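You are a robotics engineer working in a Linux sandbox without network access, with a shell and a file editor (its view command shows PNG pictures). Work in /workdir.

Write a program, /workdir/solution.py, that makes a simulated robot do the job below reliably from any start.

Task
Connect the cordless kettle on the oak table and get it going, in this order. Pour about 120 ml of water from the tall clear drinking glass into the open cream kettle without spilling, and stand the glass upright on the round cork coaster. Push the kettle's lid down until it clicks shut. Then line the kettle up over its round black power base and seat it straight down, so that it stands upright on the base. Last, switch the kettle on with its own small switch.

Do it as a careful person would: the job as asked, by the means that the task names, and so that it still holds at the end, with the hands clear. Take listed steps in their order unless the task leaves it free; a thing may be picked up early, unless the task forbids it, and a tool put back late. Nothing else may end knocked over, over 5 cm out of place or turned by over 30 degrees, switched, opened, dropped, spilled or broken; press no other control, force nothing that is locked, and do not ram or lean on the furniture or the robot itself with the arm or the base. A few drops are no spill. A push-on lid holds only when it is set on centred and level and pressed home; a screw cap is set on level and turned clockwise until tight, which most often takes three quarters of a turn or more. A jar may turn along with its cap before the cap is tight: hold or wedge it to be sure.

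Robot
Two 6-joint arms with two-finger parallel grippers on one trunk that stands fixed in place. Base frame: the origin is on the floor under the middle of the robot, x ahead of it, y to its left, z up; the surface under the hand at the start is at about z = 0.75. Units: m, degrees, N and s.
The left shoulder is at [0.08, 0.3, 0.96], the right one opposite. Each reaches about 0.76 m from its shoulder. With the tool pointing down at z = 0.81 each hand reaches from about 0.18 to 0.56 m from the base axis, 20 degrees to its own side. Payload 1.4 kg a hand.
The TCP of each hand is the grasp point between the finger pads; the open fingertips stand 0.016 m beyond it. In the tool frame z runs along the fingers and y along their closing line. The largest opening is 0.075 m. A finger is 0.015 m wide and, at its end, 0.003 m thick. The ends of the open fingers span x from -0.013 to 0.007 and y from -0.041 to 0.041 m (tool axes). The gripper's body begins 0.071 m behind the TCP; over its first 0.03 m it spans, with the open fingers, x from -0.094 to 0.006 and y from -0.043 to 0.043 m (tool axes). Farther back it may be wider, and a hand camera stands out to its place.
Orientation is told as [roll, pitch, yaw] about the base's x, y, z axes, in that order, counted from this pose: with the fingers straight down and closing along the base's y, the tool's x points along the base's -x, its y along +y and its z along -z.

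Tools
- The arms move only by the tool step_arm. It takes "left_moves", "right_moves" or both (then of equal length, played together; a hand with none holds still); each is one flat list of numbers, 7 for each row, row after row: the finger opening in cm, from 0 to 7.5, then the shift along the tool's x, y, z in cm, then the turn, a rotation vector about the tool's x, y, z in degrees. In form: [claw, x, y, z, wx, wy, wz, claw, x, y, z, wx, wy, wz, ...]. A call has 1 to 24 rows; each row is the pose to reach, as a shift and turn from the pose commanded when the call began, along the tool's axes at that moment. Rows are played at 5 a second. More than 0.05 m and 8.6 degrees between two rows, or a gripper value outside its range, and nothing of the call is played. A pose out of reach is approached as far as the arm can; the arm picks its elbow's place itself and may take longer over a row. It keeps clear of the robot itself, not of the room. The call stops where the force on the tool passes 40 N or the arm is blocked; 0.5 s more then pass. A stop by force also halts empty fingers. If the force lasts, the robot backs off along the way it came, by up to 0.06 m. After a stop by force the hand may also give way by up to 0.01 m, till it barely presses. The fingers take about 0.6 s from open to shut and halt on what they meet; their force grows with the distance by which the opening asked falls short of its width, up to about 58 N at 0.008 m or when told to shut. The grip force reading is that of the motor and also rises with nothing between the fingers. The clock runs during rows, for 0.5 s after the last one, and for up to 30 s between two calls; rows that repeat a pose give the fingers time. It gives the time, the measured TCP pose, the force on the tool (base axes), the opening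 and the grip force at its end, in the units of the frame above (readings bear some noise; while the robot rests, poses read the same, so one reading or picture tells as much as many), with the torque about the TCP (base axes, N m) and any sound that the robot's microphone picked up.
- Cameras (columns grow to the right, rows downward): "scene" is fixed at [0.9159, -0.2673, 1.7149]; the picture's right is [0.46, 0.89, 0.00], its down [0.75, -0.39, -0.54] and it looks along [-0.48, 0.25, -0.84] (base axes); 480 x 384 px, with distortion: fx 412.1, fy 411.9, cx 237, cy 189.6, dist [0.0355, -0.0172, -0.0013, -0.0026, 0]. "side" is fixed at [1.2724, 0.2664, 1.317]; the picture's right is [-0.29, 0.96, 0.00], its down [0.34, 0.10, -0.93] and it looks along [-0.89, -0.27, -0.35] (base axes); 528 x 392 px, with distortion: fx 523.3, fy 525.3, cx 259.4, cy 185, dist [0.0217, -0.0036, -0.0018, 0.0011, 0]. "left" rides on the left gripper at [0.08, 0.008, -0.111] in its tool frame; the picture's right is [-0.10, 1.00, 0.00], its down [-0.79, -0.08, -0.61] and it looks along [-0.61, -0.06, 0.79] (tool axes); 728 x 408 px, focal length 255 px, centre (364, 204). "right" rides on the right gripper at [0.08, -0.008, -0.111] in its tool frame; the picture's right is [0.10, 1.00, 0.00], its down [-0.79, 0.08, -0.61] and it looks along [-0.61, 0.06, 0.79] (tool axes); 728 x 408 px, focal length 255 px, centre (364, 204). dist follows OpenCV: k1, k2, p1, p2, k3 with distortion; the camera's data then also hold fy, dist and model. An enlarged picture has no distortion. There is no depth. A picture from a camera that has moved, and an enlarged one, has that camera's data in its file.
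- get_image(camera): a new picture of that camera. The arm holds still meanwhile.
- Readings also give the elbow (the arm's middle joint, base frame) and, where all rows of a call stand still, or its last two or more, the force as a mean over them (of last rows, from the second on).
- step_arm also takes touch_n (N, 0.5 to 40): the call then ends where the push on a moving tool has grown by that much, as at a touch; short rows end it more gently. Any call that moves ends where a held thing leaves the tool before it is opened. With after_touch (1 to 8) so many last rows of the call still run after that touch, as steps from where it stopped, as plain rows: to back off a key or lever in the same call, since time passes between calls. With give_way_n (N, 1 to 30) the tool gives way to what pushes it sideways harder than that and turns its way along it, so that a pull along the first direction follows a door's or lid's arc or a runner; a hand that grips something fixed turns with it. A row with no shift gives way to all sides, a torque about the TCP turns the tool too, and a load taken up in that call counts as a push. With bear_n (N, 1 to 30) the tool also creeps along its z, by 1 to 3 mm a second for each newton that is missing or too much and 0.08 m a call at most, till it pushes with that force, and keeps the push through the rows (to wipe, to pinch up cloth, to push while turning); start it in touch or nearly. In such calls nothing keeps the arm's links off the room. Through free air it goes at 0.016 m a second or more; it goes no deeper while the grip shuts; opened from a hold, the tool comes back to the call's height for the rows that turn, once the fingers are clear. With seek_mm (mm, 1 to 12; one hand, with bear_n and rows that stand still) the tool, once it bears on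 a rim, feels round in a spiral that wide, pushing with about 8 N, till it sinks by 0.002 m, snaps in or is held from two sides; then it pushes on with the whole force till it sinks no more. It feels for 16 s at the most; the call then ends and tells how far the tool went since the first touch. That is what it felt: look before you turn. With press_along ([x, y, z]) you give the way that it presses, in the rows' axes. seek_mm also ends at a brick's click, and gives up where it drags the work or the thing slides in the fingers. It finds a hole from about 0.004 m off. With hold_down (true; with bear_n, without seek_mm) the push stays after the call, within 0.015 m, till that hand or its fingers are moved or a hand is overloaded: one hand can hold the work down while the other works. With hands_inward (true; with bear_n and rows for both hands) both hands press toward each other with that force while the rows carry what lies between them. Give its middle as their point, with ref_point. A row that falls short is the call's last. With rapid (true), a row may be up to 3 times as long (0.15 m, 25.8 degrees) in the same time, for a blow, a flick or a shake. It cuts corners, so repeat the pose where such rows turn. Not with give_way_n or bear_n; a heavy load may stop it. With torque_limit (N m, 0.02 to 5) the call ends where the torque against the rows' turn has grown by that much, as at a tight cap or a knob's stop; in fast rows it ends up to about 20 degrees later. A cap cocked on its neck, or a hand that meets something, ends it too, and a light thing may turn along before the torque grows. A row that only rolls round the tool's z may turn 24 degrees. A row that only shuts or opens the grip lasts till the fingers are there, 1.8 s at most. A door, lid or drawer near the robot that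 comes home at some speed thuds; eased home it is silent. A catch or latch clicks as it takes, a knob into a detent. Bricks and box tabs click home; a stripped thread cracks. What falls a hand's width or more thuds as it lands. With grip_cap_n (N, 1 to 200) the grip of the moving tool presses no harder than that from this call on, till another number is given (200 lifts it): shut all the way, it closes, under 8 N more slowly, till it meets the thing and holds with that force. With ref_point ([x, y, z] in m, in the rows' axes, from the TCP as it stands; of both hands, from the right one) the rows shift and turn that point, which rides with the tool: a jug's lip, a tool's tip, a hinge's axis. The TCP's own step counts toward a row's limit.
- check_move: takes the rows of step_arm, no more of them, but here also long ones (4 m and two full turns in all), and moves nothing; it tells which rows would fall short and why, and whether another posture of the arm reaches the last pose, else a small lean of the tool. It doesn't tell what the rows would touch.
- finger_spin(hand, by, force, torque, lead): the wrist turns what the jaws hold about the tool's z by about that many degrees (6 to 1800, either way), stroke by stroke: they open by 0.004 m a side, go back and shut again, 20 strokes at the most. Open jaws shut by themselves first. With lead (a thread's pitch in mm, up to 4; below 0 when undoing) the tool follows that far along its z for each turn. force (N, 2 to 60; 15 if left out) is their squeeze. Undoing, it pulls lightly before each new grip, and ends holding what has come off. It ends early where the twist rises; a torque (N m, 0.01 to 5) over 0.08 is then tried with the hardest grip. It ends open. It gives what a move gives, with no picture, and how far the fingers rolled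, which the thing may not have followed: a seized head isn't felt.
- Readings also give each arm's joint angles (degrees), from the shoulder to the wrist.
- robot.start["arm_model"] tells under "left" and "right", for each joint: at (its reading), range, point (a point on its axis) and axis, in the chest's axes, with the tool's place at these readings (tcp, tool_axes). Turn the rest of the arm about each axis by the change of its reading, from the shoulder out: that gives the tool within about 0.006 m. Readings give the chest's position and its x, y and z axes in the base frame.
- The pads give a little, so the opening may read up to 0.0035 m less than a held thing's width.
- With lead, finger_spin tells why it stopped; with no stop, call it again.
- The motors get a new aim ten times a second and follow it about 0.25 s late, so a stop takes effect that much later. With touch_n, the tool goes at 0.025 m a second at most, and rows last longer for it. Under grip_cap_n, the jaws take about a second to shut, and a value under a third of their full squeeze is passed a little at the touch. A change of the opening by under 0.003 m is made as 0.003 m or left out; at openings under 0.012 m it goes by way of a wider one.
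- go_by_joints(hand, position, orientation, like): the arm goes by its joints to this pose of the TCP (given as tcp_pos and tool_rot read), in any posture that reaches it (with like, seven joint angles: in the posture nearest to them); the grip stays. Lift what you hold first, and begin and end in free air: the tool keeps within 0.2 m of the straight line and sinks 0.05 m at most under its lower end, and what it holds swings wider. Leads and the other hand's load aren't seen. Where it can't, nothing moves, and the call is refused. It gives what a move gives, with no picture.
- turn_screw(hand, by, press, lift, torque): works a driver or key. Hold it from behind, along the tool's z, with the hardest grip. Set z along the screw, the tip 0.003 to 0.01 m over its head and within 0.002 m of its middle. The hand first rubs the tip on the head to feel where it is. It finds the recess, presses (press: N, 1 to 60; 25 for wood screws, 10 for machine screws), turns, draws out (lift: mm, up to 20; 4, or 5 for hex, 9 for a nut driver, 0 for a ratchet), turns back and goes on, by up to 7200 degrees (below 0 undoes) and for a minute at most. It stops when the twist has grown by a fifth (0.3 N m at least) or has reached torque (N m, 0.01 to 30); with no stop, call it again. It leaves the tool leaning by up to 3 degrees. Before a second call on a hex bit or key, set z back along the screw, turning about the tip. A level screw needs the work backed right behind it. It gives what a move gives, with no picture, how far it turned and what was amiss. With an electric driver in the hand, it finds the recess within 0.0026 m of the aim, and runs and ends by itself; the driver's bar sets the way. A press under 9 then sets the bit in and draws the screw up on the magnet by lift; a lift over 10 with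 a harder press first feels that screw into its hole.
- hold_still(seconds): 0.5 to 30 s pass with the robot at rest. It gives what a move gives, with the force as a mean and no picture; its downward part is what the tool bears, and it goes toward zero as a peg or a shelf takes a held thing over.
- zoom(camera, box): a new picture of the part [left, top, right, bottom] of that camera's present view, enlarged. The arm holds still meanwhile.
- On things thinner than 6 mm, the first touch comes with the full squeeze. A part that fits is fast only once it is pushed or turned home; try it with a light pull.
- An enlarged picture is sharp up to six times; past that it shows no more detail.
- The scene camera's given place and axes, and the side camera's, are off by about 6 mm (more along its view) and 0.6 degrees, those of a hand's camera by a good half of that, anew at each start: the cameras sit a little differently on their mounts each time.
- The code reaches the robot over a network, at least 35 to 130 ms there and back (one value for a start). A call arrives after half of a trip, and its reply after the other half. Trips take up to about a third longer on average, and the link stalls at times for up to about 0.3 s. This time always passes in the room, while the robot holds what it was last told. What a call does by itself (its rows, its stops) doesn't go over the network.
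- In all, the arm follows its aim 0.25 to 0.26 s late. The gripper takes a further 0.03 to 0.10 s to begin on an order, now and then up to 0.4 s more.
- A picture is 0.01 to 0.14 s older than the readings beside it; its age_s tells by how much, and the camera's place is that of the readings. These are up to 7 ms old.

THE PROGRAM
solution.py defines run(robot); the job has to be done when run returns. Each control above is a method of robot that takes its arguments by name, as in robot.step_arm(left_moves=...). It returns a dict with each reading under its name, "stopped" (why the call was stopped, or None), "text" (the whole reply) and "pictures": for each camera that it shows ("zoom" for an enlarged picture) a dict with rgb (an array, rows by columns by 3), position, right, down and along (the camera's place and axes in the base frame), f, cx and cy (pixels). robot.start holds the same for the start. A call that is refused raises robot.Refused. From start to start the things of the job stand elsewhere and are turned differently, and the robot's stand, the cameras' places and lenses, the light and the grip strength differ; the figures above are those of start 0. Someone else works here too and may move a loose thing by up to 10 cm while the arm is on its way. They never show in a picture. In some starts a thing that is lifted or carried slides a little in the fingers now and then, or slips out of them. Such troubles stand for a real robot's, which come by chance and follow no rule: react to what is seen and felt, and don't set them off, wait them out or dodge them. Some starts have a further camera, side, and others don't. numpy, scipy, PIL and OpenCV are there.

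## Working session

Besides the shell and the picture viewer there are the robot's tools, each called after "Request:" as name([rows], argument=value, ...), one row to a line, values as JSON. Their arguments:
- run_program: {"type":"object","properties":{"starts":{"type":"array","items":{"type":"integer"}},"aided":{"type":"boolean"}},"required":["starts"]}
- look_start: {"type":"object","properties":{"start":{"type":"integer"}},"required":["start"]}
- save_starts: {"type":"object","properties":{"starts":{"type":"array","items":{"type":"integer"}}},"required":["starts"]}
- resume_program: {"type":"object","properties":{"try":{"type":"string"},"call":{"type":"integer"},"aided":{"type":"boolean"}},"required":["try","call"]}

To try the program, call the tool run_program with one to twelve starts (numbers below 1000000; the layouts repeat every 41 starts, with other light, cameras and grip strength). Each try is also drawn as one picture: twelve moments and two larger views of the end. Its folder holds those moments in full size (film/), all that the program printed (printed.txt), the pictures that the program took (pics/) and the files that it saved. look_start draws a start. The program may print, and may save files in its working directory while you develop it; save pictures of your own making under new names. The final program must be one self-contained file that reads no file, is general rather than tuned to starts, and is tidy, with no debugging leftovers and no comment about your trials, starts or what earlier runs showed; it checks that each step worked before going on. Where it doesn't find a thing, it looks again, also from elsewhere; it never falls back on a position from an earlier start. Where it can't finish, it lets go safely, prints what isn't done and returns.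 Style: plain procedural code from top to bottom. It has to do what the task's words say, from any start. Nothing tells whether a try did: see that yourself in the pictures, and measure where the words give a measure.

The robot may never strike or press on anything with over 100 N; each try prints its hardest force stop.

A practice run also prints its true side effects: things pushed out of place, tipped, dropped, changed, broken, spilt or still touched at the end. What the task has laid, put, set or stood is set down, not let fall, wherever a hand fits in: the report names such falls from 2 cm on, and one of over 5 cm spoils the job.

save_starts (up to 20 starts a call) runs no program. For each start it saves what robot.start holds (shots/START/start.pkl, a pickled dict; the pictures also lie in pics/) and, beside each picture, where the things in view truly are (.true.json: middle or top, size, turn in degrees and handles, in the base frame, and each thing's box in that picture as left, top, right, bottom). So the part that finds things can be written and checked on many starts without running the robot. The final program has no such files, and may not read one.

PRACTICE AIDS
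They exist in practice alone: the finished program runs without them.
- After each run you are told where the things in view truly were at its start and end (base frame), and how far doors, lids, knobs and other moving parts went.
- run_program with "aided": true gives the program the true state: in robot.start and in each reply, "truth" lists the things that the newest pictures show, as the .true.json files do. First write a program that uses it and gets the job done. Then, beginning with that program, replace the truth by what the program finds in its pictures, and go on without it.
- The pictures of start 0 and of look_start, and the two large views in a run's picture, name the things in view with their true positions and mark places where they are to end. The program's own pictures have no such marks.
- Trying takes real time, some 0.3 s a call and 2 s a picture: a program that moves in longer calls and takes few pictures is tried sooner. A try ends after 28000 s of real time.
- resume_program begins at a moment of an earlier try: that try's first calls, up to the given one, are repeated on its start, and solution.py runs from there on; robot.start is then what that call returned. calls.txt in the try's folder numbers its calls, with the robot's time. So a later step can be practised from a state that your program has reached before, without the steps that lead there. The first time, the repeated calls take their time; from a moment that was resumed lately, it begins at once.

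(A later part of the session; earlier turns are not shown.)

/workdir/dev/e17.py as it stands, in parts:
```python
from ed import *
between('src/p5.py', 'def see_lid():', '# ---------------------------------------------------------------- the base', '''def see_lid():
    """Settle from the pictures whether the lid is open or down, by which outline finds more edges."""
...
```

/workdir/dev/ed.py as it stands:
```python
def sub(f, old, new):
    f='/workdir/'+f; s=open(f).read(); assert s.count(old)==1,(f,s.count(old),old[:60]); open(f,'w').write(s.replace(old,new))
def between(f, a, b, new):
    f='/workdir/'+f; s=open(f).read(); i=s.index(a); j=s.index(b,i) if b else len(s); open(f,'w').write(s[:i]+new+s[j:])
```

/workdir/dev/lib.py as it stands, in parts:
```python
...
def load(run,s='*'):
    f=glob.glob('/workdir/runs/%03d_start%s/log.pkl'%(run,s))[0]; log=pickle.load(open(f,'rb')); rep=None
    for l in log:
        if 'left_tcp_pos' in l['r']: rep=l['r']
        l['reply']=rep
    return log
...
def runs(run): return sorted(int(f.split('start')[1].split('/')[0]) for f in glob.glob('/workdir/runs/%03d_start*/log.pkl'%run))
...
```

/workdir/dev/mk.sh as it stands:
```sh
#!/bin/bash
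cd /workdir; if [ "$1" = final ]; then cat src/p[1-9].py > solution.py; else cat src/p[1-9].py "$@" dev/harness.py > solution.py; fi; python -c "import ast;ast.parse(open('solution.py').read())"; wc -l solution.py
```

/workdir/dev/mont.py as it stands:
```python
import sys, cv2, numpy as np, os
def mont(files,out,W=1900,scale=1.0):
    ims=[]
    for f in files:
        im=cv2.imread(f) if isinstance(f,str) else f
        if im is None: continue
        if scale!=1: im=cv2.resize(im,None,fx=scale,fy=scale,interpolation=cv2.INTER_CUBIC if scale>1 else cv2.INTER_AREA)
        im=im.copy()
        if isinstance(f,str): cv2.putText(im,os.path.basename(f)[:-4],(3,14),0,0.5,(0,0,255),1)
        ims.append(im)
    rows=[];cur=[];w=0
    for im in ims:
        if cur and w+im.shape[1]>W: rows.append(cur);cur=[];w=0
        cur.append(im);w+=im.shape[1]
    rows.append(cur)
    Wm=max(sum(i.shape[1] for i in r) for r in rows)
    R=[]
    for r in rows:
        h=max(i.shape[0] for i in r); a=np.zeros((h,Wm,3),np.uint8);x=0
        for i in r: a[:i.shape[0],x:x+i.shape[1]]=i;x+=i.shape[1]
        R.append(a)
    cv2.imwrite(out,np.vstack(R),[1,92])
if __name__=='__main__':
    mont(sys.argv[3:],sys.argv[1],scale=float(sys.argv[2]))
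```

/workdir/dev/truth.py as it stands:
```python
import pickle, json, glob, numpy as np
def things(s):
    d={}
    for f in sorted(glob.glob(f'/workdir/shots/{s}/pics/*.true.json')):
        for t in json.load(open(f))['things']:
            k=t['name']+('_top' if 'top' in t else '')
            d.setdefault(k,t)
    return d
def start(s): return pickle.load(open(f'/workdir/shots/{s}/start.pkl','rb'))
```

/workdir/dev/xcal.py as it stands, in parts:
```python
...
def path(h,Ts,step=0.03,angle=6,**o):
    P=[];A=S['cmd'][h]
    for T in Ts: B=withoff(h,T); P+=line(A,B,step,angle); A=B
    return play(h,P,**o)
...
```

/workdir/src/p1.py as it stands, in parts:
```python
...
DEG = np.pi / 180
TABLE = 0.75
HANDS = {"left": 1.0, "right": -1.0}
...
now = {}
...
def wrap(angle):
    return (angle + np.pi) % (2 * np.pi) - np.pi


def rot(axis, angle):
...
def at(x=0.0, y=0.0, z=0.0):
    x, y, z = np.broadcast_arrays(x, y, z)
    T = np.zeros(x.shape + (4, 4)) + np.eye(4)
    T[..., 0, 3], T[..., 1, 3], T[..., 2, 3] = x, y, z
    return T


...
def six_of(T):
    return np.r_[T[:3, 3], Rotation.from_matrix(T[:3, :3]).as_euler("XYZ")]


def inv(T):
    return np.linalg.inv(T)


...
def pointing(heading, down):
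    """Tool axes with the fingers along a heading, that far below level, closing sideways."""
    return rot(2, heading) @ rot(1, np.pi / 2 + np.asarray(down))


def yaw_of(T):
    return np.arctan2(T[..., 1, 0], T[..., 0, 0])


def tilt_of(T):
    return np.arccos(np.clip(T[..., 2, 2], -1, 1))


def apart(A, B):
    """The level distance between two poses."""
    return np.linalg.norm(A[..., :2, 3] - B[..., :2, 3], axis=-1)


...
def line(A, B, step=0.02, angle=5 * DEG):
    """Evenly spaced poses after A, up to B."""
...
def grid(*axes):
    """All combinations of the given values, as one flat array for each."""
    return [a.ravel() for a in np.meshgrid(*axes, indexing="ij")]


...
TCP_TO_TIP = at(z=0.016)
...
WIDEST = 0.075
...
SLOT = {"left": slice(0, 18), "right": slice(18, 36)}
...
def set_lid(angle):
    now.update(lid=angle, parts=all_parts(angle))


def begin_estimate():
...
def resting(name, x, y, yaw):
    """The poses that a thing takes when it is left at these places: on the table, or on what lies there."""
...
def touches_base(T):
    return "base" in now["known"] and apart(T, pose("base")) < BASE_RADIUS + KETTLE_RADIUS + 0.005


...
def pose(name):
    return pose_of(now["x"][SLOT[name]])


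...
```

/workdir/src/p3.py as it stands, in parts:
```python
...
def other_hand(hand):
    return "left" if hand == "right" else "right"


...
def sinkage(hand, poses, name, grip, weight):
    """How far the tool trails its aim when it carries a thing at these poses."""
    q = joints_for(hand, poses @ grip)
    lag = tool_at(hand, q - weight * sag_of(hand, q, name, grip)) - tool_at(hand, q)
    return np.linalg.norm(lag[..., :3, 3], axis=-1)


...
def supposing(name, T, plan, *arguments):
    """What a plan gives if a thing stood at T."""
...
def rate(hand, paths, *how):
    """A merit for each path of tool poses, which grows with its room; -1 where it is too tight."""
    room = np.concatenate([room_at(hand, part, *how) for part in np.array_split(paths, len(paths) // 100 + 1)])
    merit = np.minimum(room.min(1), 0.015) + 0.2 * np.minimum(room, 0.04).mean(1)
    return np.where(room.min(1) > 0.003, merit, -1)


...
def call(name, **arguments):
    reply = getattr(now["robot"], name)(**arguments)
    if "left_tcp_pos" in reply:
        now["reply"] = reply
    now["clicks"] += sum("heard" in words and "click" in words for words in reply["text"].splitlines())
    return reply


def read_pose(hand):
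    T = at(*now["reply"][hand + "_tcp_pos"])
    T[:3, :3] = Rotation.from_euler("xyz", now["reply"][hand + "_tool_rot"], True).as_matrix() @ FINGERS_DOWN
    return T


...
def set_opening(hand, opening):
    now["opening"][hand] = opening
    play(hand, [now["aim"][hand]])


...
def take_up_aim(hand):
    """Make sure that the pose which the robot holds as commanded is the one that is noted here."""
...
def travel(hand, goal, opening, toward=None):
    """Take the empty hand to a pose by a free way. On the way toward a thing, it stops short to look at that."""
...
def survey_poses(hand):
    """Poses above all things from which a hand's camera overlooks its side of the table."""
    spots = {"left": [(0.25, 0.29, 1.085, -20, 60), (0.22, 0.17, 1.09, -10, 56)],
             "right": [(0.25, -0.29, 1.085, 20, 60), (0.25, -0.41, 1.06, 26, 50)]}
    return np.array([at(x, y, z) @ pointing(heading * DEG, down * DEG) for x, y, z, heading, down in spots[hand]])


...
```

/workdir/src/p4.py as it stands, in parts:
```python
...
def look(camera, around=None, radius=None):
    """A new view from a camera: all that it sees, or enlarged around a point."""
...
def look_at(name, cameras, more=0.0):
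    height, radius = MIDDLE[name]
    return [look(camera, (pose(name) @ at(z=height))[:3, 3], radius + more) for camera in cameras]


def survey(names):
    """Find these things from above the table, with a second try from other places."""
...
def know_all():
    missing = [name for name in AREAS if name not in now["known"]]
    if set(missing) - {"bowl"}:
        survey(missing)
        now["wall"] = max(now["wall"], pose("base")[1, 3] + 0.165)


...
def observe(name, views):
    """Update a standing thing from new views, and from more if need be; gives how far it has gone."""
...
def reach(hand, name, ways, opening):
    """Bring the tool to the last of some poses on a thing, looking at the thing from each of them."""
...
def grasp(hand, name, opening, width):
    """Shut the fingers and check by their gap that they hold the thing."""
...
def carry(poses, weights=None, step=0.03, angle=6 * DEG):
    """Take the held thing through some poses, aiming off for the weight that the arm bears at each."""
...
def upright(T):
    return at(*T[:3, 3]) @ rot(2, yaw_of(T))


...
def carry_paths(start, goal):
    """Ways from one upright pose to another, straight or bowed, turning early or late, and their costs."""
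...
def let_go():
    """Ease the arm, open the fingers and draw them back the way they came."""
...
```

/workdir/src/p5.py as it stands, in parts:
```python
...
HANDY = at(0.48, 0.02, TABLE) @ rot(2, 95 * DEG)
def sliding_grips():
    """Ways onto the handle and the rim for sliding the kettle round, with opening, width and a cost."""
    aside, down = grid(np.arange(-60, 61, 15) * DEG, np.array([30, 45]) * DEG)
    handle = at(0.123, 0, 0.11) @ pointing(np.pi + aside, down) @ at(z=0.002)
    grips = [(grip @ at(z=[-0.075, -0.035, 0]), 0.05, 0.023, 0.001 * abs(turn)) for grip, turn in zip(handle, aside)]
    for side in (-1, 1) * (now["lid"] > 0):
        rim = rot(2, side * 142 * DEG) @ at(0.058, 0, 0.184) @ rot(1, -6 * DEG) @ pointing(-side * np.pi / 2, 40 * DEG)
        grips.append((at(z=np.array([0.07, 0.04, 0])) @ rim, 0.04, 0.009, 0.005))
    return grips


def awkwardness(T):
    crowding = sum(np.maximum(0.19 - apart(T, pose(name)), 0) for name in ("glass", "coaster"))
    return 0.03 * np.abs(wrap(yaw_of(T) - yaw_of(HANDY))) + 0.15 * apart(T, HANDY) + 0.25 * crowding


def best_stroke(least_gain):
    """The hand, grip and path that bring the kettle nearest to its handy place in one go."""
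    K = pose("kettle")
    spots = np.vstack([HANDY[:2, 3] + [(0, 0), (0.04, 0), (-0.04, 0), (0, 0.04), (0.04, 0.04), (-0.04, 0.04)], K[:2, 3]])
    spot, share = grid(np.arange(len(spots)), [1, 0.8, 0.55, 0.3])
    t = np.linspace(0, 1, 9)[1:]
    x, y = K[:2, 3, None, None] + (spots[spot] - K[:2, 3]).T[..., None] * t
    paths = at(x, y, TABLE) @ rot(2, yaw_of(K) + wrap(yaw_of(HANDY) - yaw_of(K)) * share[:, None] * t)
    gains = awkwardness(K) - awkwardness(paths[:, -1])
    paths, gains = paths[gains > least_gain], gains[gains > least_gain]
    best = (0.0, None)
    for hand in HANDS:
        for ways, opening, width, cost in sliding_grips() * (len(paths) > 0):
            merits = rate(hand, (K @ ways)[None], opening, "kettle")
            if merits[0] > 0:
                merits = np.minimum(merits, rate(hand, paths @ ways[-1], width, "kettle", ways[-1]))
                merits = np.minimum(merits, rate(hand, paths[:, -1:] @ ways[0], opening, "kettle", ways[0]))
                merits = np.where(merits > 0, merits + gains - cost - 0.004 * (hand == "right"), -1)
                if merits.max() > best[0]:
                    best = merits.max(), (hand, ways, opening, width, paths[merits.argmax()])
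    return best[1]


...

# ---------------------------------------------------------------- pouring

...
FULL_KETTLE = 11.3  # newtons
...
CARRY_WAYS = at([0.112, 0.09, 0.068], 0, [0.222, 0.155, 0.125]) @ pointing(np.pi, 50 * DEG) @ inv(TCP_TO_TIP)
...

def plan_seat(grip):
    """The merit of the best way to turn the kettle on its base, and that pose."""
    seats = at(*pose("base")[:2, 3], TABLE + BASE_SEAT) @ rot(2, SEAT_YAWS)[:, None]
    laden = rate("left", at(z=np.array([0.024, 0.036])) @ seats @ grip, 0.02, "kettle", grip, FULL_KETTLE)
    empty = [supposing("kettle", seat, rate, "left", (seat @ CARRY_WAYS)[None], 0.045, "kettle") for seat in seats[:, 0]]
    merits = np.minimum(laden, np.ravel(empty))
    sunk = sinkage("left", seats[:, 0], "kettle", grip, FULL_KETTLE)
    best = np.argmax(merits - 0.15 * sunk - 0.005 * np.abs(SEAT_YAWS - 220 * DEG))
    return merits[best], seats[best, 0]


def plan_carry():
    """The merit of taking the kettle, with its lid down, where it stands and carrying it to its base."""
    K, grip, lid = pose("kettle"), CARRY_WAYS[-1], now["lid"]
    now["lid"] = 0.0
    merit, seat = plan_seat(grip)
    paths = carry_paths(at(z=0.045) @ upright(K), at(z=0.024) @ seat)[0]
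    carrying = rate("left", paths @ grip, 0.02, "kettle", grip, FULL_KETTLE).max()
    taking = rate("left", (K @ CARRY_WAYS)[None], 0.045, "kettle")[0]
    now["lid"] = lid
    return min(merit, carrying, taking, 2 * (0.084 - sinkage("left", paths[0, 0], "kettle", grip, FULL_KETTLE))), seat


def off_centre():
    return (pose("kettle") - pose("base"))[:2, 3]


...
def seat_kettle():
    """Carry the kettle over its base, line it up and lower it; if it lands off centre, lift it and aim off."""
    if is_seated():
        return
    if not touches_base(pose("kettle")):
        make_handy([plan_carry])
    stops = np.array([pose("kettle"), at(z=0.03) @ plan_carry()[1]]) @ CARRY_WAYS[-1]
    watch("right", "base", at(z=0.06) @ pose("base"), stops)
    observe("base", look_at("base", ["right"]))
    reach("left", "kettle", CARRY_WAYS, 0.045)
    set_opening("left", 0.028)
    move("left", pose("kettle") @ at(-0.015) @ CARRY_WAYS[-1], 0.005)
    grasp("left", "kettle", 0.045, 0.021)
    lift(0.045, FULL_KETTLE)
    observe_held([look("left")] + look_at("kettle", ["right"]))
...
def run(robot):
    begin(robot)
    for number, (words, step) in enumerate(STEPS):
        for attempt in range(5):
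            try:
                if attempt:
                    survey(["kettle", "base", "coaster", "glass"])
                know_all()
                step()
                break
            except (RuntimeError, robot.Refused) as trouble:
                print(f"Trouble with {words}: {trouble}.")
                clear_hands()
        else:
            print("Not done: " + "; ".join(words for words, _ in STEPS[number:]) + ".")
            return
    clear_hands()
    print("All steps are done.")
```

```bash
cd /workdir/dev; cat > t_lean.py <<'EOF'
from lib import *
import collections
cnt=collections.Counter(); tot=0
for s in runs(29)+[-x for x in runs(27)]:
    log=load(29 if s>0 else 27,abs(s))
    # state just before the first kettle lift for the seat
    i=max(k for k,l in enumerate(log) if l.get('state',{}).get('held') is None and 'known' in l.get('state',{}) and l['state']['lid']==0 and 'base' in l['state']['known'] and np.hypot(*(l['state']['x'][SLOT['kettle']][:2]-l['state']['x'][SLOT['base']][:2]))>0.18)
    l=log[i]; now.update(reply=l['reply'],wall=0.475,held=None,shunned={'left':[],'right':[]}); begin_estimate(); now.update(x=l['state']['x'].copy(),P=l['state']['P'].copy(),known=set(l['state']['known'])); set_lid(0.0)
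    now['wall']=max(0.475,pose('base')[1,3]+0.165)
    K=pose('kettle'); seat=plan_carry()[1]; out=''
    for d in (0.165,0.15,0.135,0.12,0.105,0.093):
        t=1-d/apart(K,seat); p=K[:2,3]+t*(seat-K)[:2,3]
        for late in (0.5,1,2):
            yaw=yaw_of(K)+wrap(yaw_of(seat)-yaw_of(K))*t**late
            T=resting('kettle',p[0],p[1],yaw); ok=[]
            for down in (50,55,60,65,45):
                ways=at([0.112,0.09,0.068],0,[0.222,0.155,0.125])@pointing(np.pi,down*DEG)@inv(TCP_TO_TIP)
                ok.append(supposing('kettle',T,rate,'left',(T@ways)[None],0.045,'kettle')[0]>0)
            first=(50,55,60,65,45)[ok.index(True)] if any(ok) else 0
            cnt[d,first]+=1; out+=' %2d'%first
        out+=' |'
    print(s,out)
print(sorted(cnt.items()))
EOF
OMP_NUM_THREADS=1 python t_lean.py
```

```text
4  50 50 50 | 50 50 50 |  0 50 50 |  0 50 50 |  0 50 50 |  0 50 50 |
6  50 50 50 | 50 50 50 | 50 50 50 | 50 50 50 | 50 50 50 | 50 50 50 |
7  50 50 50 | 50 50 50 | 50 50 50 | 65 50 50 |  0 50 50 |  0 50 50 |
8   0 50 50 |  0 50 50 |  0 50 50 |  0 50 50 |  0  0 50 |  0  0 50 |
9   0 50 50 |  0 50 50 |  0 50 50 |  0 50 50 |  0 50 50 |  0 50 50 |
28   0 50 50 |  0 50 50 |  0 60 50 |  0  0 50 |  0  0 50 |  0  0 50 |
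33  50 50 50 | 50 50 50 | 50 50 50 | 50 50 50 | 50 50 50 |  0 50 50 |
34  65 50 50 |  0 50 50 |  0 50 50 |  0 50 50 |  0 50 50 |  0 50 50 |
35  50 50 50 | 50 50 50 | 55 50 50 | 65 50 50 |  0 50 50 |  0 50 50 |
36   0 50 50 |  0 50 50 |  0 50 50 |  0  0 50 |  0  0 50 | 50  0 50 |
37  55 50 50 | 60 50 50 |  0 50 50 |  0 50 50 |  0 50 50 |  0 50 50 |
39   0 50 50 |  0 50 50 |  0 50 50 |  0 50 50 |  0 50 50 |  0 60 50 |
-2   0 50 50 |  0 50 50 |  0 50 50 |  0 50 50 |  0 50 50 |  0 45 50 |
-17  50 50 50 |  0 50 50 |  0 50 50 |  0 50 50 |  0 50 50 |  0 50 50 |
-18   0 50 50 |  0 50 50 |  0 50 50 |  0 50 50 |  0  0 50 |  0  0 50 |
-20   0 50 50 |  0 50 50 |  0 50 50 |  0 60 50 |  0  0 50 |  0  0 50 |
-21  50 50 50 | 50 50 50 | 50 50 50 | 65 50 50 |  0 50 50 |  0 50 50 |
-23   0 50 50 |  0 50 50 |  0 50 50 |  0 50 50 |  0 50 50 |  0 50 50 |
-24  55 50 50 | 55 50 50 |  0 50 50 |  0 50 50 |  0 50 50 |  0 50 50 |
-26  60 50 50 | 65 50 50 |  0 50 50 |  0 50 50 |  0 50 50 |  0 50 50 |
-27  50 50 50 | 50 50 50 | 50 50 50 | 50 50 50 | 50 50 50 | 65 50 50 |
-28   0 50 50 |  0 55 50 |  0 60 50 |  0  0 50 |  0  0 50 |  0  0 50 |
-29  50 50 50 |  0 50 50 |  0 50 50 |  0 50 50 |  0 50 50 |  0 50 50 |
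-30   0 50 50 |  0 50 50 |  0 50 50 |  0 50 50 |  0 60 50 |  0  0 50 |
[((0.093, 0), 28), ((0.093, 45), 1), ((0.093, 50), 41), ((0.093, 60), 1), ((0.093, 65), 1), ((0.105, 0), 27), ((0.105, 50), 44), ((0.105, 60), 1), ((0.12, 0), 21), ((0.12, 50), 47), ((0.12, 60), 1), ((0.12, 65), 3), ((0.135, 0), 18), ((0.135, 50), 51), ((0.135, 55), 1), ((0.135, 60), 2), ((0.15, 0), 14), ((0.15, 50), 54), ((0.15, 55), 2), ((0.15, 60), 1), ((0.15, 65), 1), ((0.165, 0), 11), ((0.165, 50), 57), ((0.165, 55), 2), ((0.165, 60), 1), ((0.165, 65), 1)]
```

```bash
cd /workdir/dev; cat > e18.py <<'EOF'
from ed import *
sub('src/p5.py', '''                if attempt:
                    survey(["kettle", "base", "coaster", "glass"])
                know_all()
''', '''                know_all()
                if attempt:
                    survey(["kettle", "base", "coaster", "glass"])
''')
sub('src/p5.py', '''    aside, down = grid(np.arange(-60, 61, 15) * DEG, np.array([30, 45]) * DEG)
    handle =''', '''    slopes = [30, 45, 60] if touches_base(pose("kettle")) else [30, 45]
    aside, down = grid(np.arange(-60, 61, 15) * DEG, np.array(slopes) * DEG)
    handle =''')
between('src/p5.py', 'def best_stroke(least_gain):', '# ---------------------------------------------------------------- pouring', '''def handy_paths(least_gain):
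    """Paths along which the kettle may be slid nearer to its handy place, and what each of them gains."""
    K = pose("kettle")
    shifts = [(0, 0), (0.04, 0), (-0.04, 0), (0, 0.04), (0.04, 0.04), (-0.04, 0.04)]
    spots = np.vstack([HANDY[:2, 3] + shifts, K[:2, 3]])
    spot, share = grid(np.arange(len(spots)), [1, 0.8, 0.55, 0.3])
    t = np.linspace(0, 1, 9)[1:]
    x, y = K[:2, 3, None, None] + (spots[spot] - K[:2, 3]).T[..., None] * t
    paths = at(x, y, TABLE) @ rot(2, yaw_of(K) + wrap(yaw_of(HANDY) - yaw_of(K)) * share[:, None] * t)
    gains = awkwardness(K) - awkwardness(paths[:, -1])
    return paths[gains > least_gain], gains[gains > least_gain]


def best_stroke(paths, gains):
    """The hand, grip and path that gain most while leaving room; None if there is no room for any."""
    K, best = pose("kettle"), (0.0, None)
    checked = paths[:, -1:] if touches_base(K) else paths
    for hand in HANDS:
        for ways, opening, width, cost in sliding_grips() * (len(paths) > 0):
            merits = rate(hand, (K @ ways)[None], opening, "kettle")
            if merits[0] > 0:
                merits = np.minimum(merits, rate(hand, checked @ ways[-1], width, "kettle", ways[-1]))
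                merits = np.minimum(merits, rate(hand, paths[:, -1:] @ ways[0], opening, "kettle", ways[0]))
                merits = np.where(merits > 0, merits + gains - cost - 0.004 * (hand == "right"), -1)
                if merits.max() > best[0]:
                    best = merits.max(), (hand, ways, opening, width, paths[merits.argmax()])
    return best[1]


def slide_kettle(hand, ways, opening, width, path):
    reach(hand, "kettle", ways, opening)
    grasp(hand, "kettle", opening, width)
    carry(path, 0.0, 0.012, 4 * DEG)
    if tilt_of(pose("kettle")) > 2.5 * DEG:
        carry([at(*pose("kettle")[:2, 3], TABLE) @ rot(2, yaw_of(pose("kettle")))], 0.0, 0.006, 2 * DEG)
    let_go()
    observe("kettle", [look(hand)] + look_at("kettle", [other_hand(hand)]))
    travel(hand, survey_poses(hand)[0], WIDEST)


def make_handy(needs):
    """Slide the kettle round on the table until the arms have room for all that is still to come."""
    for strokes_left in range(4, -1, -1):
        least = min(plan()[0] for plan in needs)
        if least > 0.012 or strokes_left == 0:
            break
        stroke = best_stroke(*handy_paths(0.002 if least < 0.004 else 0.007))
        if stroke is None:
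            break
        slide_kettle(*stroke)
    if least < 0:
        raise RuntimeError("the kettle cannot be brought to a handy place")


def draw_off_base():
    """Slide the kettle, which has come to lean on the rim of its base, down onto the table."""
    K, middle = pose("kettle"), pose("base")[:2, 3]
    away = np.arctan2(K[1, 3] - middle[1], K[0, 3] - middle[0]) + np.array([0, -25, 25, -45, 45]) * DEG
    spots = np.linspace(K[:2, 3], middle + 0.195 * np.c_[np.cos(away), np.sin(away)], 9)[1:]
    paths = resting("kettle", *spots.T, yaw_of(K))
    stroke = best_stroke(paths, 0.03 - 0.1 * apart(paths[:, -1], K))
    if stroke is None:
        raise RuntimeError("the kettle cannot be taken off the rim of its base")
    slide_kettle(*stroke)


''')
sub('src/p5.py', '''    if not touches_base(pose("kettle")):
        make_handy([plan_carry])
''', '''    if touches_base(pose("kettle")) and taking_merit() < 0:
        draw_off_base()
    if not touches_base(pose("kettle")):
        make_handy([plan_carry])
''')
between('src/p5.py', 'def plan_carry():', 'def off_centre', '''def taking_merit():
    return rate("left", (pose("kettle") @ CARRY_WAYS)[None], 0.045, "kettle")[0]


def plan_carry():
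    """The merit of taking the kettle, with its lid down, where it stands and carrying it to its base."""
    grip, lid = CARRY_WAYS[-1], now["lid"]
    now["lid"] = 0.0
    merit, seat = plan_seat(grip)
    paths = carry_paths(at(z=0.045) @ upright(pose("kettle")), at(z=0.024) @ seat)[0]
    merit = min(merit, taking_merit(), rate("left", paths @ grip, 0.02, "kettle", grip, FULL_KETTLE).max())
    now["lid"] = lid
    return min(merit, 2 * (0.084 - sinkage("left", paths[0, 0], "kettle", grip, FULL_KETTLE))), seat


''')
sub('src/p5.py', '''    empty = [supposing("kettle", seat, rate, "left", (seat @ CARRY_WAYS)[None], 0.045, "kettle") for seat in seats[:, 0]]
    merits = np.minimum(laden, np.ravel(empty))
''', '''    merits = np.minimum(laden, [supposing("kettle", seat, taking_merit) for seat in seats[:, 0]])
''')
# move taking_merit before plan_seat
s=open('/workdir/src/p5.py').read()
blk='''def taking_merit():
    return rate("left", (pose("kettle") @ CARRY_WAYS)[None], 0.045, "kettle")[0]


'''
s=s.replace(blk,''); s=s.replace('def plan_seat(grip):',blk+'def plan_seat(grip):'); open('/workdir/src/p5.py','w').write(s)
EOF
python e18.py; cat > t_lean.py <<'EOF'
from lib import *
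import collections
cnt=collections.Counter(); tot=0
def slide_kettle(hand,ways,opening,width,path):
    now['x']=now['x'].copy(); now['x'][SLOT['kettle']]=six_of(path[-1]); now['did']+=hand[0]
import lib; lib.slide_kettle=slide_kettle
for s in (runs(29)+[-x for x in runs(27)])[int(sys.argv[1])::2]:
    log=load(29 if s>0 else 27,abs(s))
    i=max(k for k,l in enumerate(log) if l.get('state',{}).get('held') is None and 'known' in l.get('state',{}) and l['state']['lid']==0 and 'base' in l['state']['known'] and np.hypot(*(l['state']['x'][SLOT['kettle']][:2]-l['state']['x'][SLOT['base']][:2]))>0.18)
    l=log[i]; now.update(reply=log[-1]['reply'],wall=0.475,held=None,shunned={'left':[],'right':[]}); begin_estimate(); now.update(x=l['state']['x'].copy(),P=l['state']['P'].copy(),known=set(l['state']['known'])); set_lid(0.0)
    now['wall']=max(0.475,pose('base')[1,3]+0.165)
    K=pose('kettle'); seat=plan_carry()[1]; out=''; x0=now['x'].copy()
    for d in (0.16,0.125,0.095):
        t=1-d/apart(K,seat); p=K[:2,3]+t*(seat-K)[:2,3]
        for late in (0.3,1):
            yaw=yaw_of(K)+wrap(yaw_of(seat)-yaw_of(K))*t**late
            now['x']=x0.copy(); now['x'][SLOT['kettle']]=six_of(resting('kettle',p[0],p[1],yaw)); now['did']=''
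            try:
                if taking_merit()<0:
                    draw_off_base(); now['did']+='.'; make_handy([plan_carry])
            except RuntimeError as e: now['did']+='X'
            out+=' %-6s'%(now['did'] or '-')
        out+=' |'
    print(s,out,flush=True)
EOF
export OMP_NUM_THREADS=1 OPENBLAS_NUM_THREADS=1; (python t_lean.py 0 > ../v/l0.txt 2>&1 & python t_lean.py 1 > ../v/l1.txt 2>&1; wait); cat ../v/l0.txt ../v/l1.txt
```

```text
4  -      -      | -      -      | -      -      |
7  -      -      | -      -      | -      -      |
9  -      -      | -      -      | -      -      |
33  -      -      | l.     -      | l.     -      |
35  -      -      | -      -      | l.     -      |
37  -      -      | -      -      | -      -      |
-2  -      -      | -      -      | l.     -      |
-18  -      -      | -      -      | -      -      |
-21  -      -      | -      -      | -      -      |
-24  -      -      | -      -      | l.     -      |
-27  -      -      | -      -      | -      -      |
-29  -      -      | -      -      | l.     -      |
6  -      -      | -      -      | -      -      |
8  -      -      | -      -      | -      -      |
28  -      -      | -      -      | l.     -      |
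34  -      -      | -      -      | l.     -      |
36  -      -      | -      -      | l.l    -      |
39  -      -      | -      -      | l.     -      |
-17  -      -      | -      -      | l.     -      |
-20  -      -      | -      -      | -      -      |
-23  -      -      | -      -      | l.     -      |
-26  -      -      | -      -      | -      -      |
-28  -      -      | -      -      | l.l    -      |
-30  -      -      | l.     -      | l.     -      |
```

```bash
cd /workdir/dev; cat x_drop.py
```

```text
# dev only: skip the pouring, and open the fingers part way through the first carry of the kettle
STEPS = STEPS[2:]
real_carry = carry
DONE = []
def carry(poses, weights=None, step=0.03, angle=6 * DEG):
    if step == 0.045 and not DONE:
        DONE.append(1)
        want = [0.15, 0.125, 0.10, 0.075, 0.04, 0.135][int(abs(now["robot"].start["truth"][0]["centre"][0]) * 1e4 + now["robot"].start["left_tcp_pos"][0] * 1e4) % 6]
        poses = np.asarray(poses); fine = np.concatenate([line(a, b, 0.004) for a, b in zip(poses, poses[1:])])
        k = np.argmax(apart(fine, pose("base")) < want)
        real_carry(fine[:k + 1], weights, step, angle)
        print("dev: dropping at", want)
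        set_opening("left", 0.045); call("hold_still", seconds=1.0); set_opening("left", 0.0)
        now["aim"]["left"], now["trim"]["left"] = read_pose("left"), np.zeros(6); take_up_aim("left")
        raise RuntimeError("dev drop")
    return real_carry(poses, weights, step, angle)
```

```bash
cd /workdir/dev; cat > x_drop2.py <<'EOF'


# dev only: skip the pouring, open the fingers near the base with the kettle already turned, and always draw it off
STEPS = STEPS[2:]
real_carry = carry
DONE = []
def carry(poses, weights=None, step=0.03, angle=6 * DEG):
    if step == 0.045 and not DONE:
        DONE.append(1)
        want = [0.085, 0.11, 0.095, 0.08, 0.13, 0.1][int(abs(now["robot"].start["truth"][0]["centre"][0]) * 1e4 + now["robot"].start["left_tcp_pos"][0] * 1e4) % 6]
        poses = np.asarray(poses); fine = np.concatenate([line(a, b, 0.004) for a, b in zip(poses, poses[1:])])
        k = np.argmax(apart(fine, pose("base")) < want)
        real_carry(fine[:k + 1], weights, step, angle)
        print("dev: dropping at", want)
        set_opening("left", 0.045); call("hold_still", seconds=1.0); set_opening("left", 0.0)
        now["aim"]["left"], now["trim"]["left"] = read_pose("left"), np.zeros(6); take_up_aim("left")
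        raise RuntimeError("dev drop")
    return real_carry(poses, weights, step, angle)
real_seat = seat_kettle
def seat2():
    if len(DONE) == 1 and touches_base(pose("kettle")):
        DONE.append(2); print("dev: lean %.0f, taking %.3f" % (tilt_of(pose("kettle")) / DEG, taking_merit())); draw_off_base()
    real_seat()
STEPS[1] = (STEPS[1][0], seat2)
EOF
./mk.sh dev/x_drop2.py
```

```text
1962 solution.py
```

Request:
run_program(starts=[4,33,35,2,28,30], aided=true)

```text
start 4: the program ran to its end; ended at 240 s after 196 calls; force stops 0; side effects: none; picture: runs/030_start4/film.png
truly, at the start (base frame, m): tall glass middle [0.568, -0.156, 0.838], turned 10.0 degrees; kettle middle [0.526, -0.002, 0.848], turned 10.0 degrees; coaster middle [0.668, -0.271, 0.753], turned 95.0 degrees; kettle lid middle [0.547, 0.003, 1.006], turned to 81.8 degrees (shut 0.0, open 82.0); kettle base top [0.491, 0.348, 0.767], turned 58.0 degrees; kettle switch middle [0.566, -0.093, 0.772], turned to 0.0 degrees (shut 0.0, open 14.0); sugar bowl lid middle [0.48, -0.36, 0.826], turned 90.0 degrees; sugar bowl middle [0.48, -0.36, 0.782], turned 90.0 degrees; kettle base middle [0.491, 0.348, 0.761], turned 58.0 degrees; kettle plug middle [0.47, 0.508, 0.89], turned 0.0 degrees; kettle base cord middle [0.448, 0.48, 0.776]; water jug middle [0.5, -0.6, 0.855], turned 120.0 degrees; upholstery button middle [0.725, -0.39, 0.758], turned 90.0 degrees; iron plug middle [0.72, 0.508, 0.89], turned 0.0 degrees; upholstery button middle [0.72, -0.5, 0.758], turned 90.0 degrees; upholstery button middle [0.77, -0.45, 0.758], turned 90.0 degrees
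truly, at the end (base frame, m): tall glass middle [0.568, -0.156, 0.838], turned 10.0 degrees; kettle middle [0.477, 0.321, 0.864], turned -120.0 degrees; coaster middle [0.668, -0.271, 0.753], turned 95.0 degrees; kettle lid middle [0.491, 0.345, 0.965], turned to -0.0 degrees (shut 0.0, open 82.0); kettle base top [0.493, 0.348, 0.767], turned 58.0 degrees; kettle switch middle [0.382, 0.348, 0.779], turned to 14.0 degrees (shut 0.0, open 14.0); sugar bowl lid middle [0.48, -0.36, 0.826], turned 90.0 degrees; kettle plug middle [0.47, 0.508, 0.89], turned 0.0 degrees; sugar bowl middle [0.48, -0.36, 0.782], turned 90.0 degrees; kettle base middle [0.493, 0.348, 0.761], turned 58.0 degrees; kettle base cord middle [0.449, 0.479, 0.776]
truly, parts that move: kettle lid turns from 0 (shut) to 82 (open) degrees: 81.8 at the start, -0 to 81.8 on the way, -0 at the end; kettle switch turns from 0 (shut) to 14 (open) degrees: 0 at the start, 0 to 14 on the way, 14 at the end; iron heat dial turns from 0 (shut) to 270 (open) degrees: 0 at the start, 0 to 0 on the way, 0 at the end
dev: dropping at 0.08
Trouble with seating the kettle on its base: dev drop.
dev: lean 0, taking 0.021
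All steps are done.
calls 196 sim 240.4 real 336 cpu 44

start 33: the program ran to its end; ended at 198 s after 160 calls; force stops 0; side effects: none; picture: runs/030_start33/film.png
truly, at the start (base frame, m): tall glass middle [0.388, -0.167, 0.838], turned 58.0 degrees; kettle middle [0.485, 0.006, 0.848], turned -4.0 degrees; coaster middle [0.566, -0.181, 0.753], turned 174.0 degrees; kettle lid middle [0.507, 0.005, 1.006], turned to 81.8 degrees (shut 0.0, open 82.0); kettle base top [0.452, 0.348, 0.767], turned 3.0 degrees; kettle switch middle [0.502, -0.092, 0.772], turned to 0.0 degrees (shut 0.0, open 14.0); sugar bowl lid middle [0.38, -0.36, 0.826], turned 90.0 degrees; sugar bowl middle [0.38, -0.36, 0.782], turned 90.0 degrees; kettle base middle [0.452, 0.348, 0.761], turned 3.0 degrees; kettle plug middle [0.37, 0.508, 0.89], turned 0.0 degrees; kettle base cord middle [0.458, 0.467, 0.779]; upholstery button middle [0.625, -0.39, 0.758], turned 90.0 degrees; iron plug middle [0.62, 0.508, 0.89], turned 0.0 degrees; water jug middle [0.4, -0.6, 0.855], turned 120.0 degrees; upholstery button middle [0.62, -0.5, 0.758], turned 90.0 degrees; upholstery button middle [0.67, -0.45, 0.758], turned 90.0 degrees
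truly, at the end (base frame, m): tall glass middle [0.388, -0.167, 0.838], turned 58.0 degrees; kettle middle [0.435, 0.321, 0.864], turned -119.0 degrees; coaster middle [0.566, -0.181, 0.753], turned 174.0 degrees; kettle lid middle [0.449, 0.346, 0.965], turned to -0.0 degrees (shut 0.0, open 82.0); kettle base top [0.452, 0.348, 0.767], turned 3.0 degrees; kettle switch middle [0.34, 0.347, 0.779], turned to 14.0 degrees (shut 0.0, open 14.0); sugar bowl lid middle [0.38, -0.36, 0.826], turned 90.0 degrees; kettle plug middle [0.37, 0.508, 0.89], turned 0.0 degrees; sugar bowl middle [0.38, -0.36, 0.782], turned 90.0 degrees; kettle base middle [0.452, 0.348, 0.761], turned 3.0 degrees; kettle base cord middle [0.458, 0.467, 0.779]; water jug middle [0.4, -0.6, 0.855], turned 120.0 degrees
truly, parts that move: kettle lid turns from 0 (shut) to 82 (open) degrees: 81.8 at the start, -0 to 81.9 on the way, -0 at the end; kettle switch turns from 0 (shut) to 14 (open) degrees: 0 at the start, 0 to 14 on the way, 14 at the end; iron heat dial turns from 0 (shut) to 270 (open) degrees: 0 at the start, 0 to 0 on the way, 0 at the end
Trouble with seating the kettle on its base: the left arm stopped: stopped in row 8 (left hand): the held thing left the tool; the commanded pose is now the measured one.
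All steps are done.
calls 160 sim 198.3 real 252 cpu 38

start 35: the program ran to its end; ended at 293 s after 207 calls; force stops 0; side effects: none; picture: runs/030_start35/film.png
truly, at the start (base frame, m): tall glass middle [0.406, -0.14, 0.838], turned -165.0 degrees; kettle middle [0.527, 0.016, 0.848], turned -171.0 degrees; coaster middle [0.585, -0.234, 0.753], turned 73.0 degrees; kettle lid middle [0.506, 0.013, 1.006], turned to 81.8 degrees (shut 0.0, open 82.0); kettle base top [0.44, 0.246, 0.767], turned 99.0 degrees; kettle switch middle [0.489, 0.108, 0.772], turned to 0.0 degrees (shut 0.0, open 14.0); sugar bowl lid middle [0.43, -0.31, 0.826], turned 90.0 degrees; sugar bowl middle [0.43, -0.31, 0.782], turned 90.0 degrees; kettle base middle [0.44, 0.246, 0.761], turned 99.0 degrees; kettle base cord middle [0.395, 0.45, 0.779]; kettle plug middle [0.42, 0.558, 0.89], turned 0.0 degrees; water jug middle [0.45, -0.55, 0.855], turned 120.0 degrees; upholstery button middle [0.675, -0.34, 0.758], turned 90.0 degrees; upholstery button middle [0.67, -0.45, 0.758], turned 90.0 degrees; upholstery button middle [0.72, -0.4, 0.758], turned 90.0 degrees; iron plug middle [0.67, 0.558, 0.89], turned 0.0 degrees
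truly, at the end (base frame, m): tall glass middle [0.406, -0.14, 0.838], turned -165.0 degrees; kettle middle [0.417, 0.223, 0.864], turned -135.0 degrees; coaster middle [0.585, -0.234, 0.753], turned 73.0 degrees; kettle lid middle [0.437, 0.243, 0.965], turned to -0.0 degrees (shut 0.0, open 82.0); kettle base top [0.44, 0.246, 0.767], turned 99.0 degrees; kettle switch middle [0.332, 0.273, 0.779], turned to 14.0 degrees (shut 0.0, open 14.0); sugar bowl lid middle [0.43, -0.31, 0.826], turned 90.0 degrees; sugar bowl middle [0.43, -0.31, 0.782], turned 90.0 degrees; kettle plug middle [0.42, 0.558, 0.89], turned 0.0 degrees; kettle base cord middle [0.395, 0.45, 0.779]; kettle base middle [0.44, 0.246, 0.761], turned 99.0 degrees; water jug middle [0.45, -0.55, 0.855], turned 120.0 degrees
truly, parts that move: kettle lid turns from 0 (shut) to 82 (open) degrees: 81.8 at the start, -0 to 81.8 on the way, -0 at the end; kettle switch turns from 0 (shut) to 14 (open) degrees: 0 at the start, 0 to 14 on the way, 14 at the end; dial turns from 0 (shut) to 355 (open) degrees: 0 at the start, 0 to 0 on the way, 0 at the end; iron heat dial turns from 0 (shut) to 270 (open) degrees: 0 at the start, 0 to 0 on the way, 0 at the end
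dev: dropping at 0.11
Trouble with seating the kettle on its base: dev drop.
dev: lean 14, taking 0.021
Trouble with seating the kettle on its base: the base is not where it was.
All steps are done.
calls 207 sim 293.0 real 403 cpu 93

start 2: the program ran to its end; ended at 359 s after 253 calls; force stops 0; side effects: none; picture: runs/030_start2/film.png
truly, at the start (base frame, m): tall glass middle [0.36, -0.29, 0.838], turned 146.0 degrees; kettle middle [0.509, -0.036, 0.848], turned 174.0 degrees; coaster middle [0.568, -0.219, 0.753], turned -8.0 degrees; kettle lid middle [0.487, -0.034, 1.006], turned to 81.8 degrees (shut 0.0, open 82.0); kettle base top [0.371, 0.207, 0.767], turned -6.0 degrees; kettle switch middle [0.495, 0.063, 0.772], turned to 0.0 degrees (shut 0.0, open 14.0); kettle base cord middle [0.424, 0.355, 0.783]; sugar bowl lid middle [0.38, -0.41, 0.826], turned 90.0 degrees; kettle plug middle [0.37, 0.458, 0.89], turned 0.0 degrees; sugar bowl middle [0.38, -0.41, 0.782], turned 90.0 degrees; kettle base middle [0.371, 0.207, 0.761], turned -6.0 degrees; iron plug middle [0.62, 0.458, 0.89], turned 0.0 degrees; upholstery button middle [0.625, -0.44, 0.758], turned 90.0 degrees; upholstery button middle [0.62, -0.55, 0.758], turned 90.0 degrees; upholstery button middle [0.67, -0.5, 0.758], turned 90.0 degrees; water jug middle [0.4, -0.65, 0.855], turned 120.0 degrees
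truly, at the end (base frame, m): tall glass middle [0.36, -0.29, 0.838], turned 146.0 degrees; kettle middle [0.344, 0.186, 0.864], turned -139.0 degrees; coaster middle [0.568, -0.219, 0.753], turned -8.0 degrees; kettle lid middle [0.365, 0.204, 0.965], turned to -0.0 degrees (shut 0.0, open 82.0); kettle base top [0.37, 0.209, 0.767], turned -6.0 degrees; kettle switch middle [0.263, 0.243, 0.779], turned to 14.0 degrees (shut 0.0, open 14.0); kettle plug middle [0.37, 0.458, 0.89], turned 0.0 degrees; sugar bowl lid middle [0.38, -0.41, 0.826], turned 90.0 degrees; kettle base cord middle [0.424, 0.357, 0.782]; kettle base middle [0.37, 0.209, 0.761], turned -6.0 degrees; sugar bowl middle [0.38, -0.41, 0.782], turned 90.0 degrees; iron plug middle [0.62, 0.458, 0.89], turned 0.0 degrees
truly, parts that move: kettle lid turns from 0 (shut) to 82 (open) degrees: 81.8 at the start, -0 to 81.8 on the way, -0 at the end; kettle switch turns from 0 (shut) to 14 (open) degrees: 0 at the start, 0 to 14 on the way, 14 at the end; iron heat dial turns from 0 (shut) to 270 (open) degrees: 0 at the start, 0 to 0 on the way, 0 at the end
dev: dropping at 0.11
Trouble with seating the kettle on its base: dev drop.
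dev: lean 13, taking 0.021
Trouble with seating the kettle on its base: the left arm stopped: stopped in row 11 (left hand): the held thing left the tool; the commanded pose is now the measured one.
All steps are done.
calls 253 sim 359.4 real 526 cpu 98

start 28: the program ran to its end; ended at 249 s after 195 calls; force stops 0; side effects: none; picture: runs/030_start28/film.png
truly, at the start (base frame, m): tall glass middle [0.366, -0.236, 0.838], turned -99.0 degrees; kettle middle [0.493, -0.021, 0.848], turned 84.0 degrees; coaster middle [0.515, -0.25, 0.753], turned 179.0 degrees; kettle lid middle [0.495, 0.001, 1.006], turned to 81.8 degrees (shut 0.0, open 82.0); kettle base top [0.503, 0.34, 0.767], turned -170.0 degrees; kettle switch middle [0.592, -0.007, 0.772], turned to 0.0 degrees (shut 0.0, open 14.0); sugar bowl lid middle [0.38, -0.36, 0.826], turned 90.0 degrees; kettle base cord middle [0.381, 0.393, 0.782]; sugar bowl middle [0.38, -0.36, 0.782], turned 90.0 degrees; kettle base middle [0.503, 0.34, 0.761], turned -170.0 degrees; upholstery button middle [0.625, -0.39, 0.758], turned 90.0 degrees; kettle plug middle [0.37, 0.508, 0.89], turned 0.0 degrees; upholstery button middle [0.67, -0.45, 0.758], turned 90.0 degrees; upholstery button middle [0.62, -0.5, 0.758], turned 90.0 degrees; iron plug middle [0.62, 0.508, 0.89], turned 0.0 degrees; armrest cover middle [0.77, -0.166, 0.765], its own corners [[0.894, -0.323, 0.765], [0.893, -0.029, 0.765], [0.666, -0.019, 0.769], [0.666, -0.311, 0.766]], 100% lying open
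truly, at the end (base frame, m): tall glass middle [0.366, -0.236, 0.838], turned -99.0 degrees; kettle middle [0.489, 0.314, 0.864], turned -119.0 degrees; coaster middle [0.515, -0.25, 0.753], turned 179.0 degrees; kettle lid middle [0.503, 0.338, 0.965], turned to -0.0 degrees (shut 0.0, open 82.0); kettle base top [0.503, 0.34, 0.767], turned -170.0 degrees; kettle switch middle [0.394, 0.34, 0.779], turned to 14.0 degrees (shut 0.0, open 14.0); sugar bowl lid middle [0.38, -0.36, 0.826], turned 90.0 degrees; kettle plug middle [0.37, 0.508, 0.89], turned 0.0 degrees; sugar bowl middle [0.38, -0.36, 0.782], turned 90.0 degrees; kettle base cord middle [0.381, 0.393, 0.782]; kettle base middle [0.503, 0.34, 0.761], turned -170.0 degrees; water jug middle [0.4, -0.6, 0.855], turned 120.0 degrees
truly, parts that move: kettle lid turns from 0 (shut) to 82 (open) degrees: 81.8 at the start, -0 to 81.8 on the way, -0 at the end; kettle switch turns from 0 (shut) to 14 (open) degrees: 0 at the start, 0 to 14 on the way, 14 at the end; iron heat dial turns from 0 (shut) to 270 (open) degrees: 0 at the start, 0 to 0 on the way, 0 at the end
dev: dropping at 0.11
Trouble with seating the kettle on its base: dev drop.
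dev: lean 15, taking 0.021
All steps are done.
calls 195 sim 248.9 real 334 cpu 41

start 30: the program ran to its end; ended at 221 s after 180 calls; force stops 0; side effects: none; picture: runs/030_start30/film.png
truly, at the start (base frame, m): tall glass middle [0.345, -0.15, 0.838], turned 155.0 degrees; kettle middle [0.482, -0.008, 0.848], turned -2.0 degrees; coaster middle [0.522, -0.266, 0.753], turned 147.0 degrees; kettle lid middle [0.504, -0.009, 1.006], turned to 81.8 degrees (shut 0.0, open 82.0); kettle base top [0.381, 0.411, 0.767], turned 66.0 degrees; kettle switch middle [0.502, -0.106, 0.772], turned to 0.0 degrees (shut 0.0, open 14.0); sugar bowl lid middle [0.38, -0.31, 0.826], turned 90.0 degrees; sugar bowl middle [0.38, -0.31, 0.782], turned 90.0 degrees; kettle base middle [0.381, 0.411, 0.761], turned 66.0 degrees; kettle plug middle [0.37, 0.558, 0.89], turned 0.0 degrees; water jug middle [0.4, -0.55, 0.855], turned 120.0 degrees; kettle base cord middle [0.336, 0.535, 0.777]; upholstery button middle [0.625, -0.34, 0.758], turned 90.0 degrees; upholstery button middle [0.67, -0.4, 0.758], turned 90.0 degrees; iron plug middle [0.62, 0.558, 0.89], turned 0.0 degrees; lid middle [0.66, -0.55, 0.839], turned 90.0 degrees
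truly, at the end (base frame, m): tall glass middle [0.345, -0.15, 0.838], turned 155.0 degrees; kettle middle [0.372, 0.379, 0.864], turned -105.0 degrees; coaster middle [0.522, -0.266, 0.753], turned 147.0 degrees; kettle lid middle [0.379, 0.406, 0.965], turned to -0.0 degrees (shut 0.0, open 82.0); kettle base top [0.381, 0.411, 0.767], turned 66.0 degrees; kettle switch middle [0.273, 0.381, 0.779], turned to 14.0 degrees (shut 0.0, open 14.0); sugar bowl lid middle [0.38, -0.31, 0.826], turned 90.0 degrees; sugar bowl middle [0.38, -0.31, 0.782], turned 90.0 degrees; kettle plug middle [0.37, 0.558, 0.89], turned 0.0 degrees; kettle base middle [0.381, 0.411, 0.761], turned 66.0 degrees; water jug middle [0.4, -0.55, 0.855], turned 120.0 degrees; kettle base cord middle [0.336, 0.535, 0.777]
truly, parts that move: kettle lid turns from 0 (shut) to 82 (open) degrees: 81.8 at the start, -0 to 82 on the way, -0 at the end; kettle switch turns from 0 (shut) to 14 (open) degrees: 0 at the start, 0 to 14 on the way, 14 at the end; dial turns from 0 (shut) to 355 (open) degrees: 0 at the start, 0 to 0 on the way, 0 at the end; iron heat dial turns from 0 (shut) to 270 (open) degrees: 0 at the start, 0 to 0 on the way, 0 at the end
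dev: dropping at 0.13
Trouble with seating the kettle on its base: dev drop.
dev: lean 13, taking 0.021
All steps are done.
calls 180 sim 220.8 real 308 cpu 38
```

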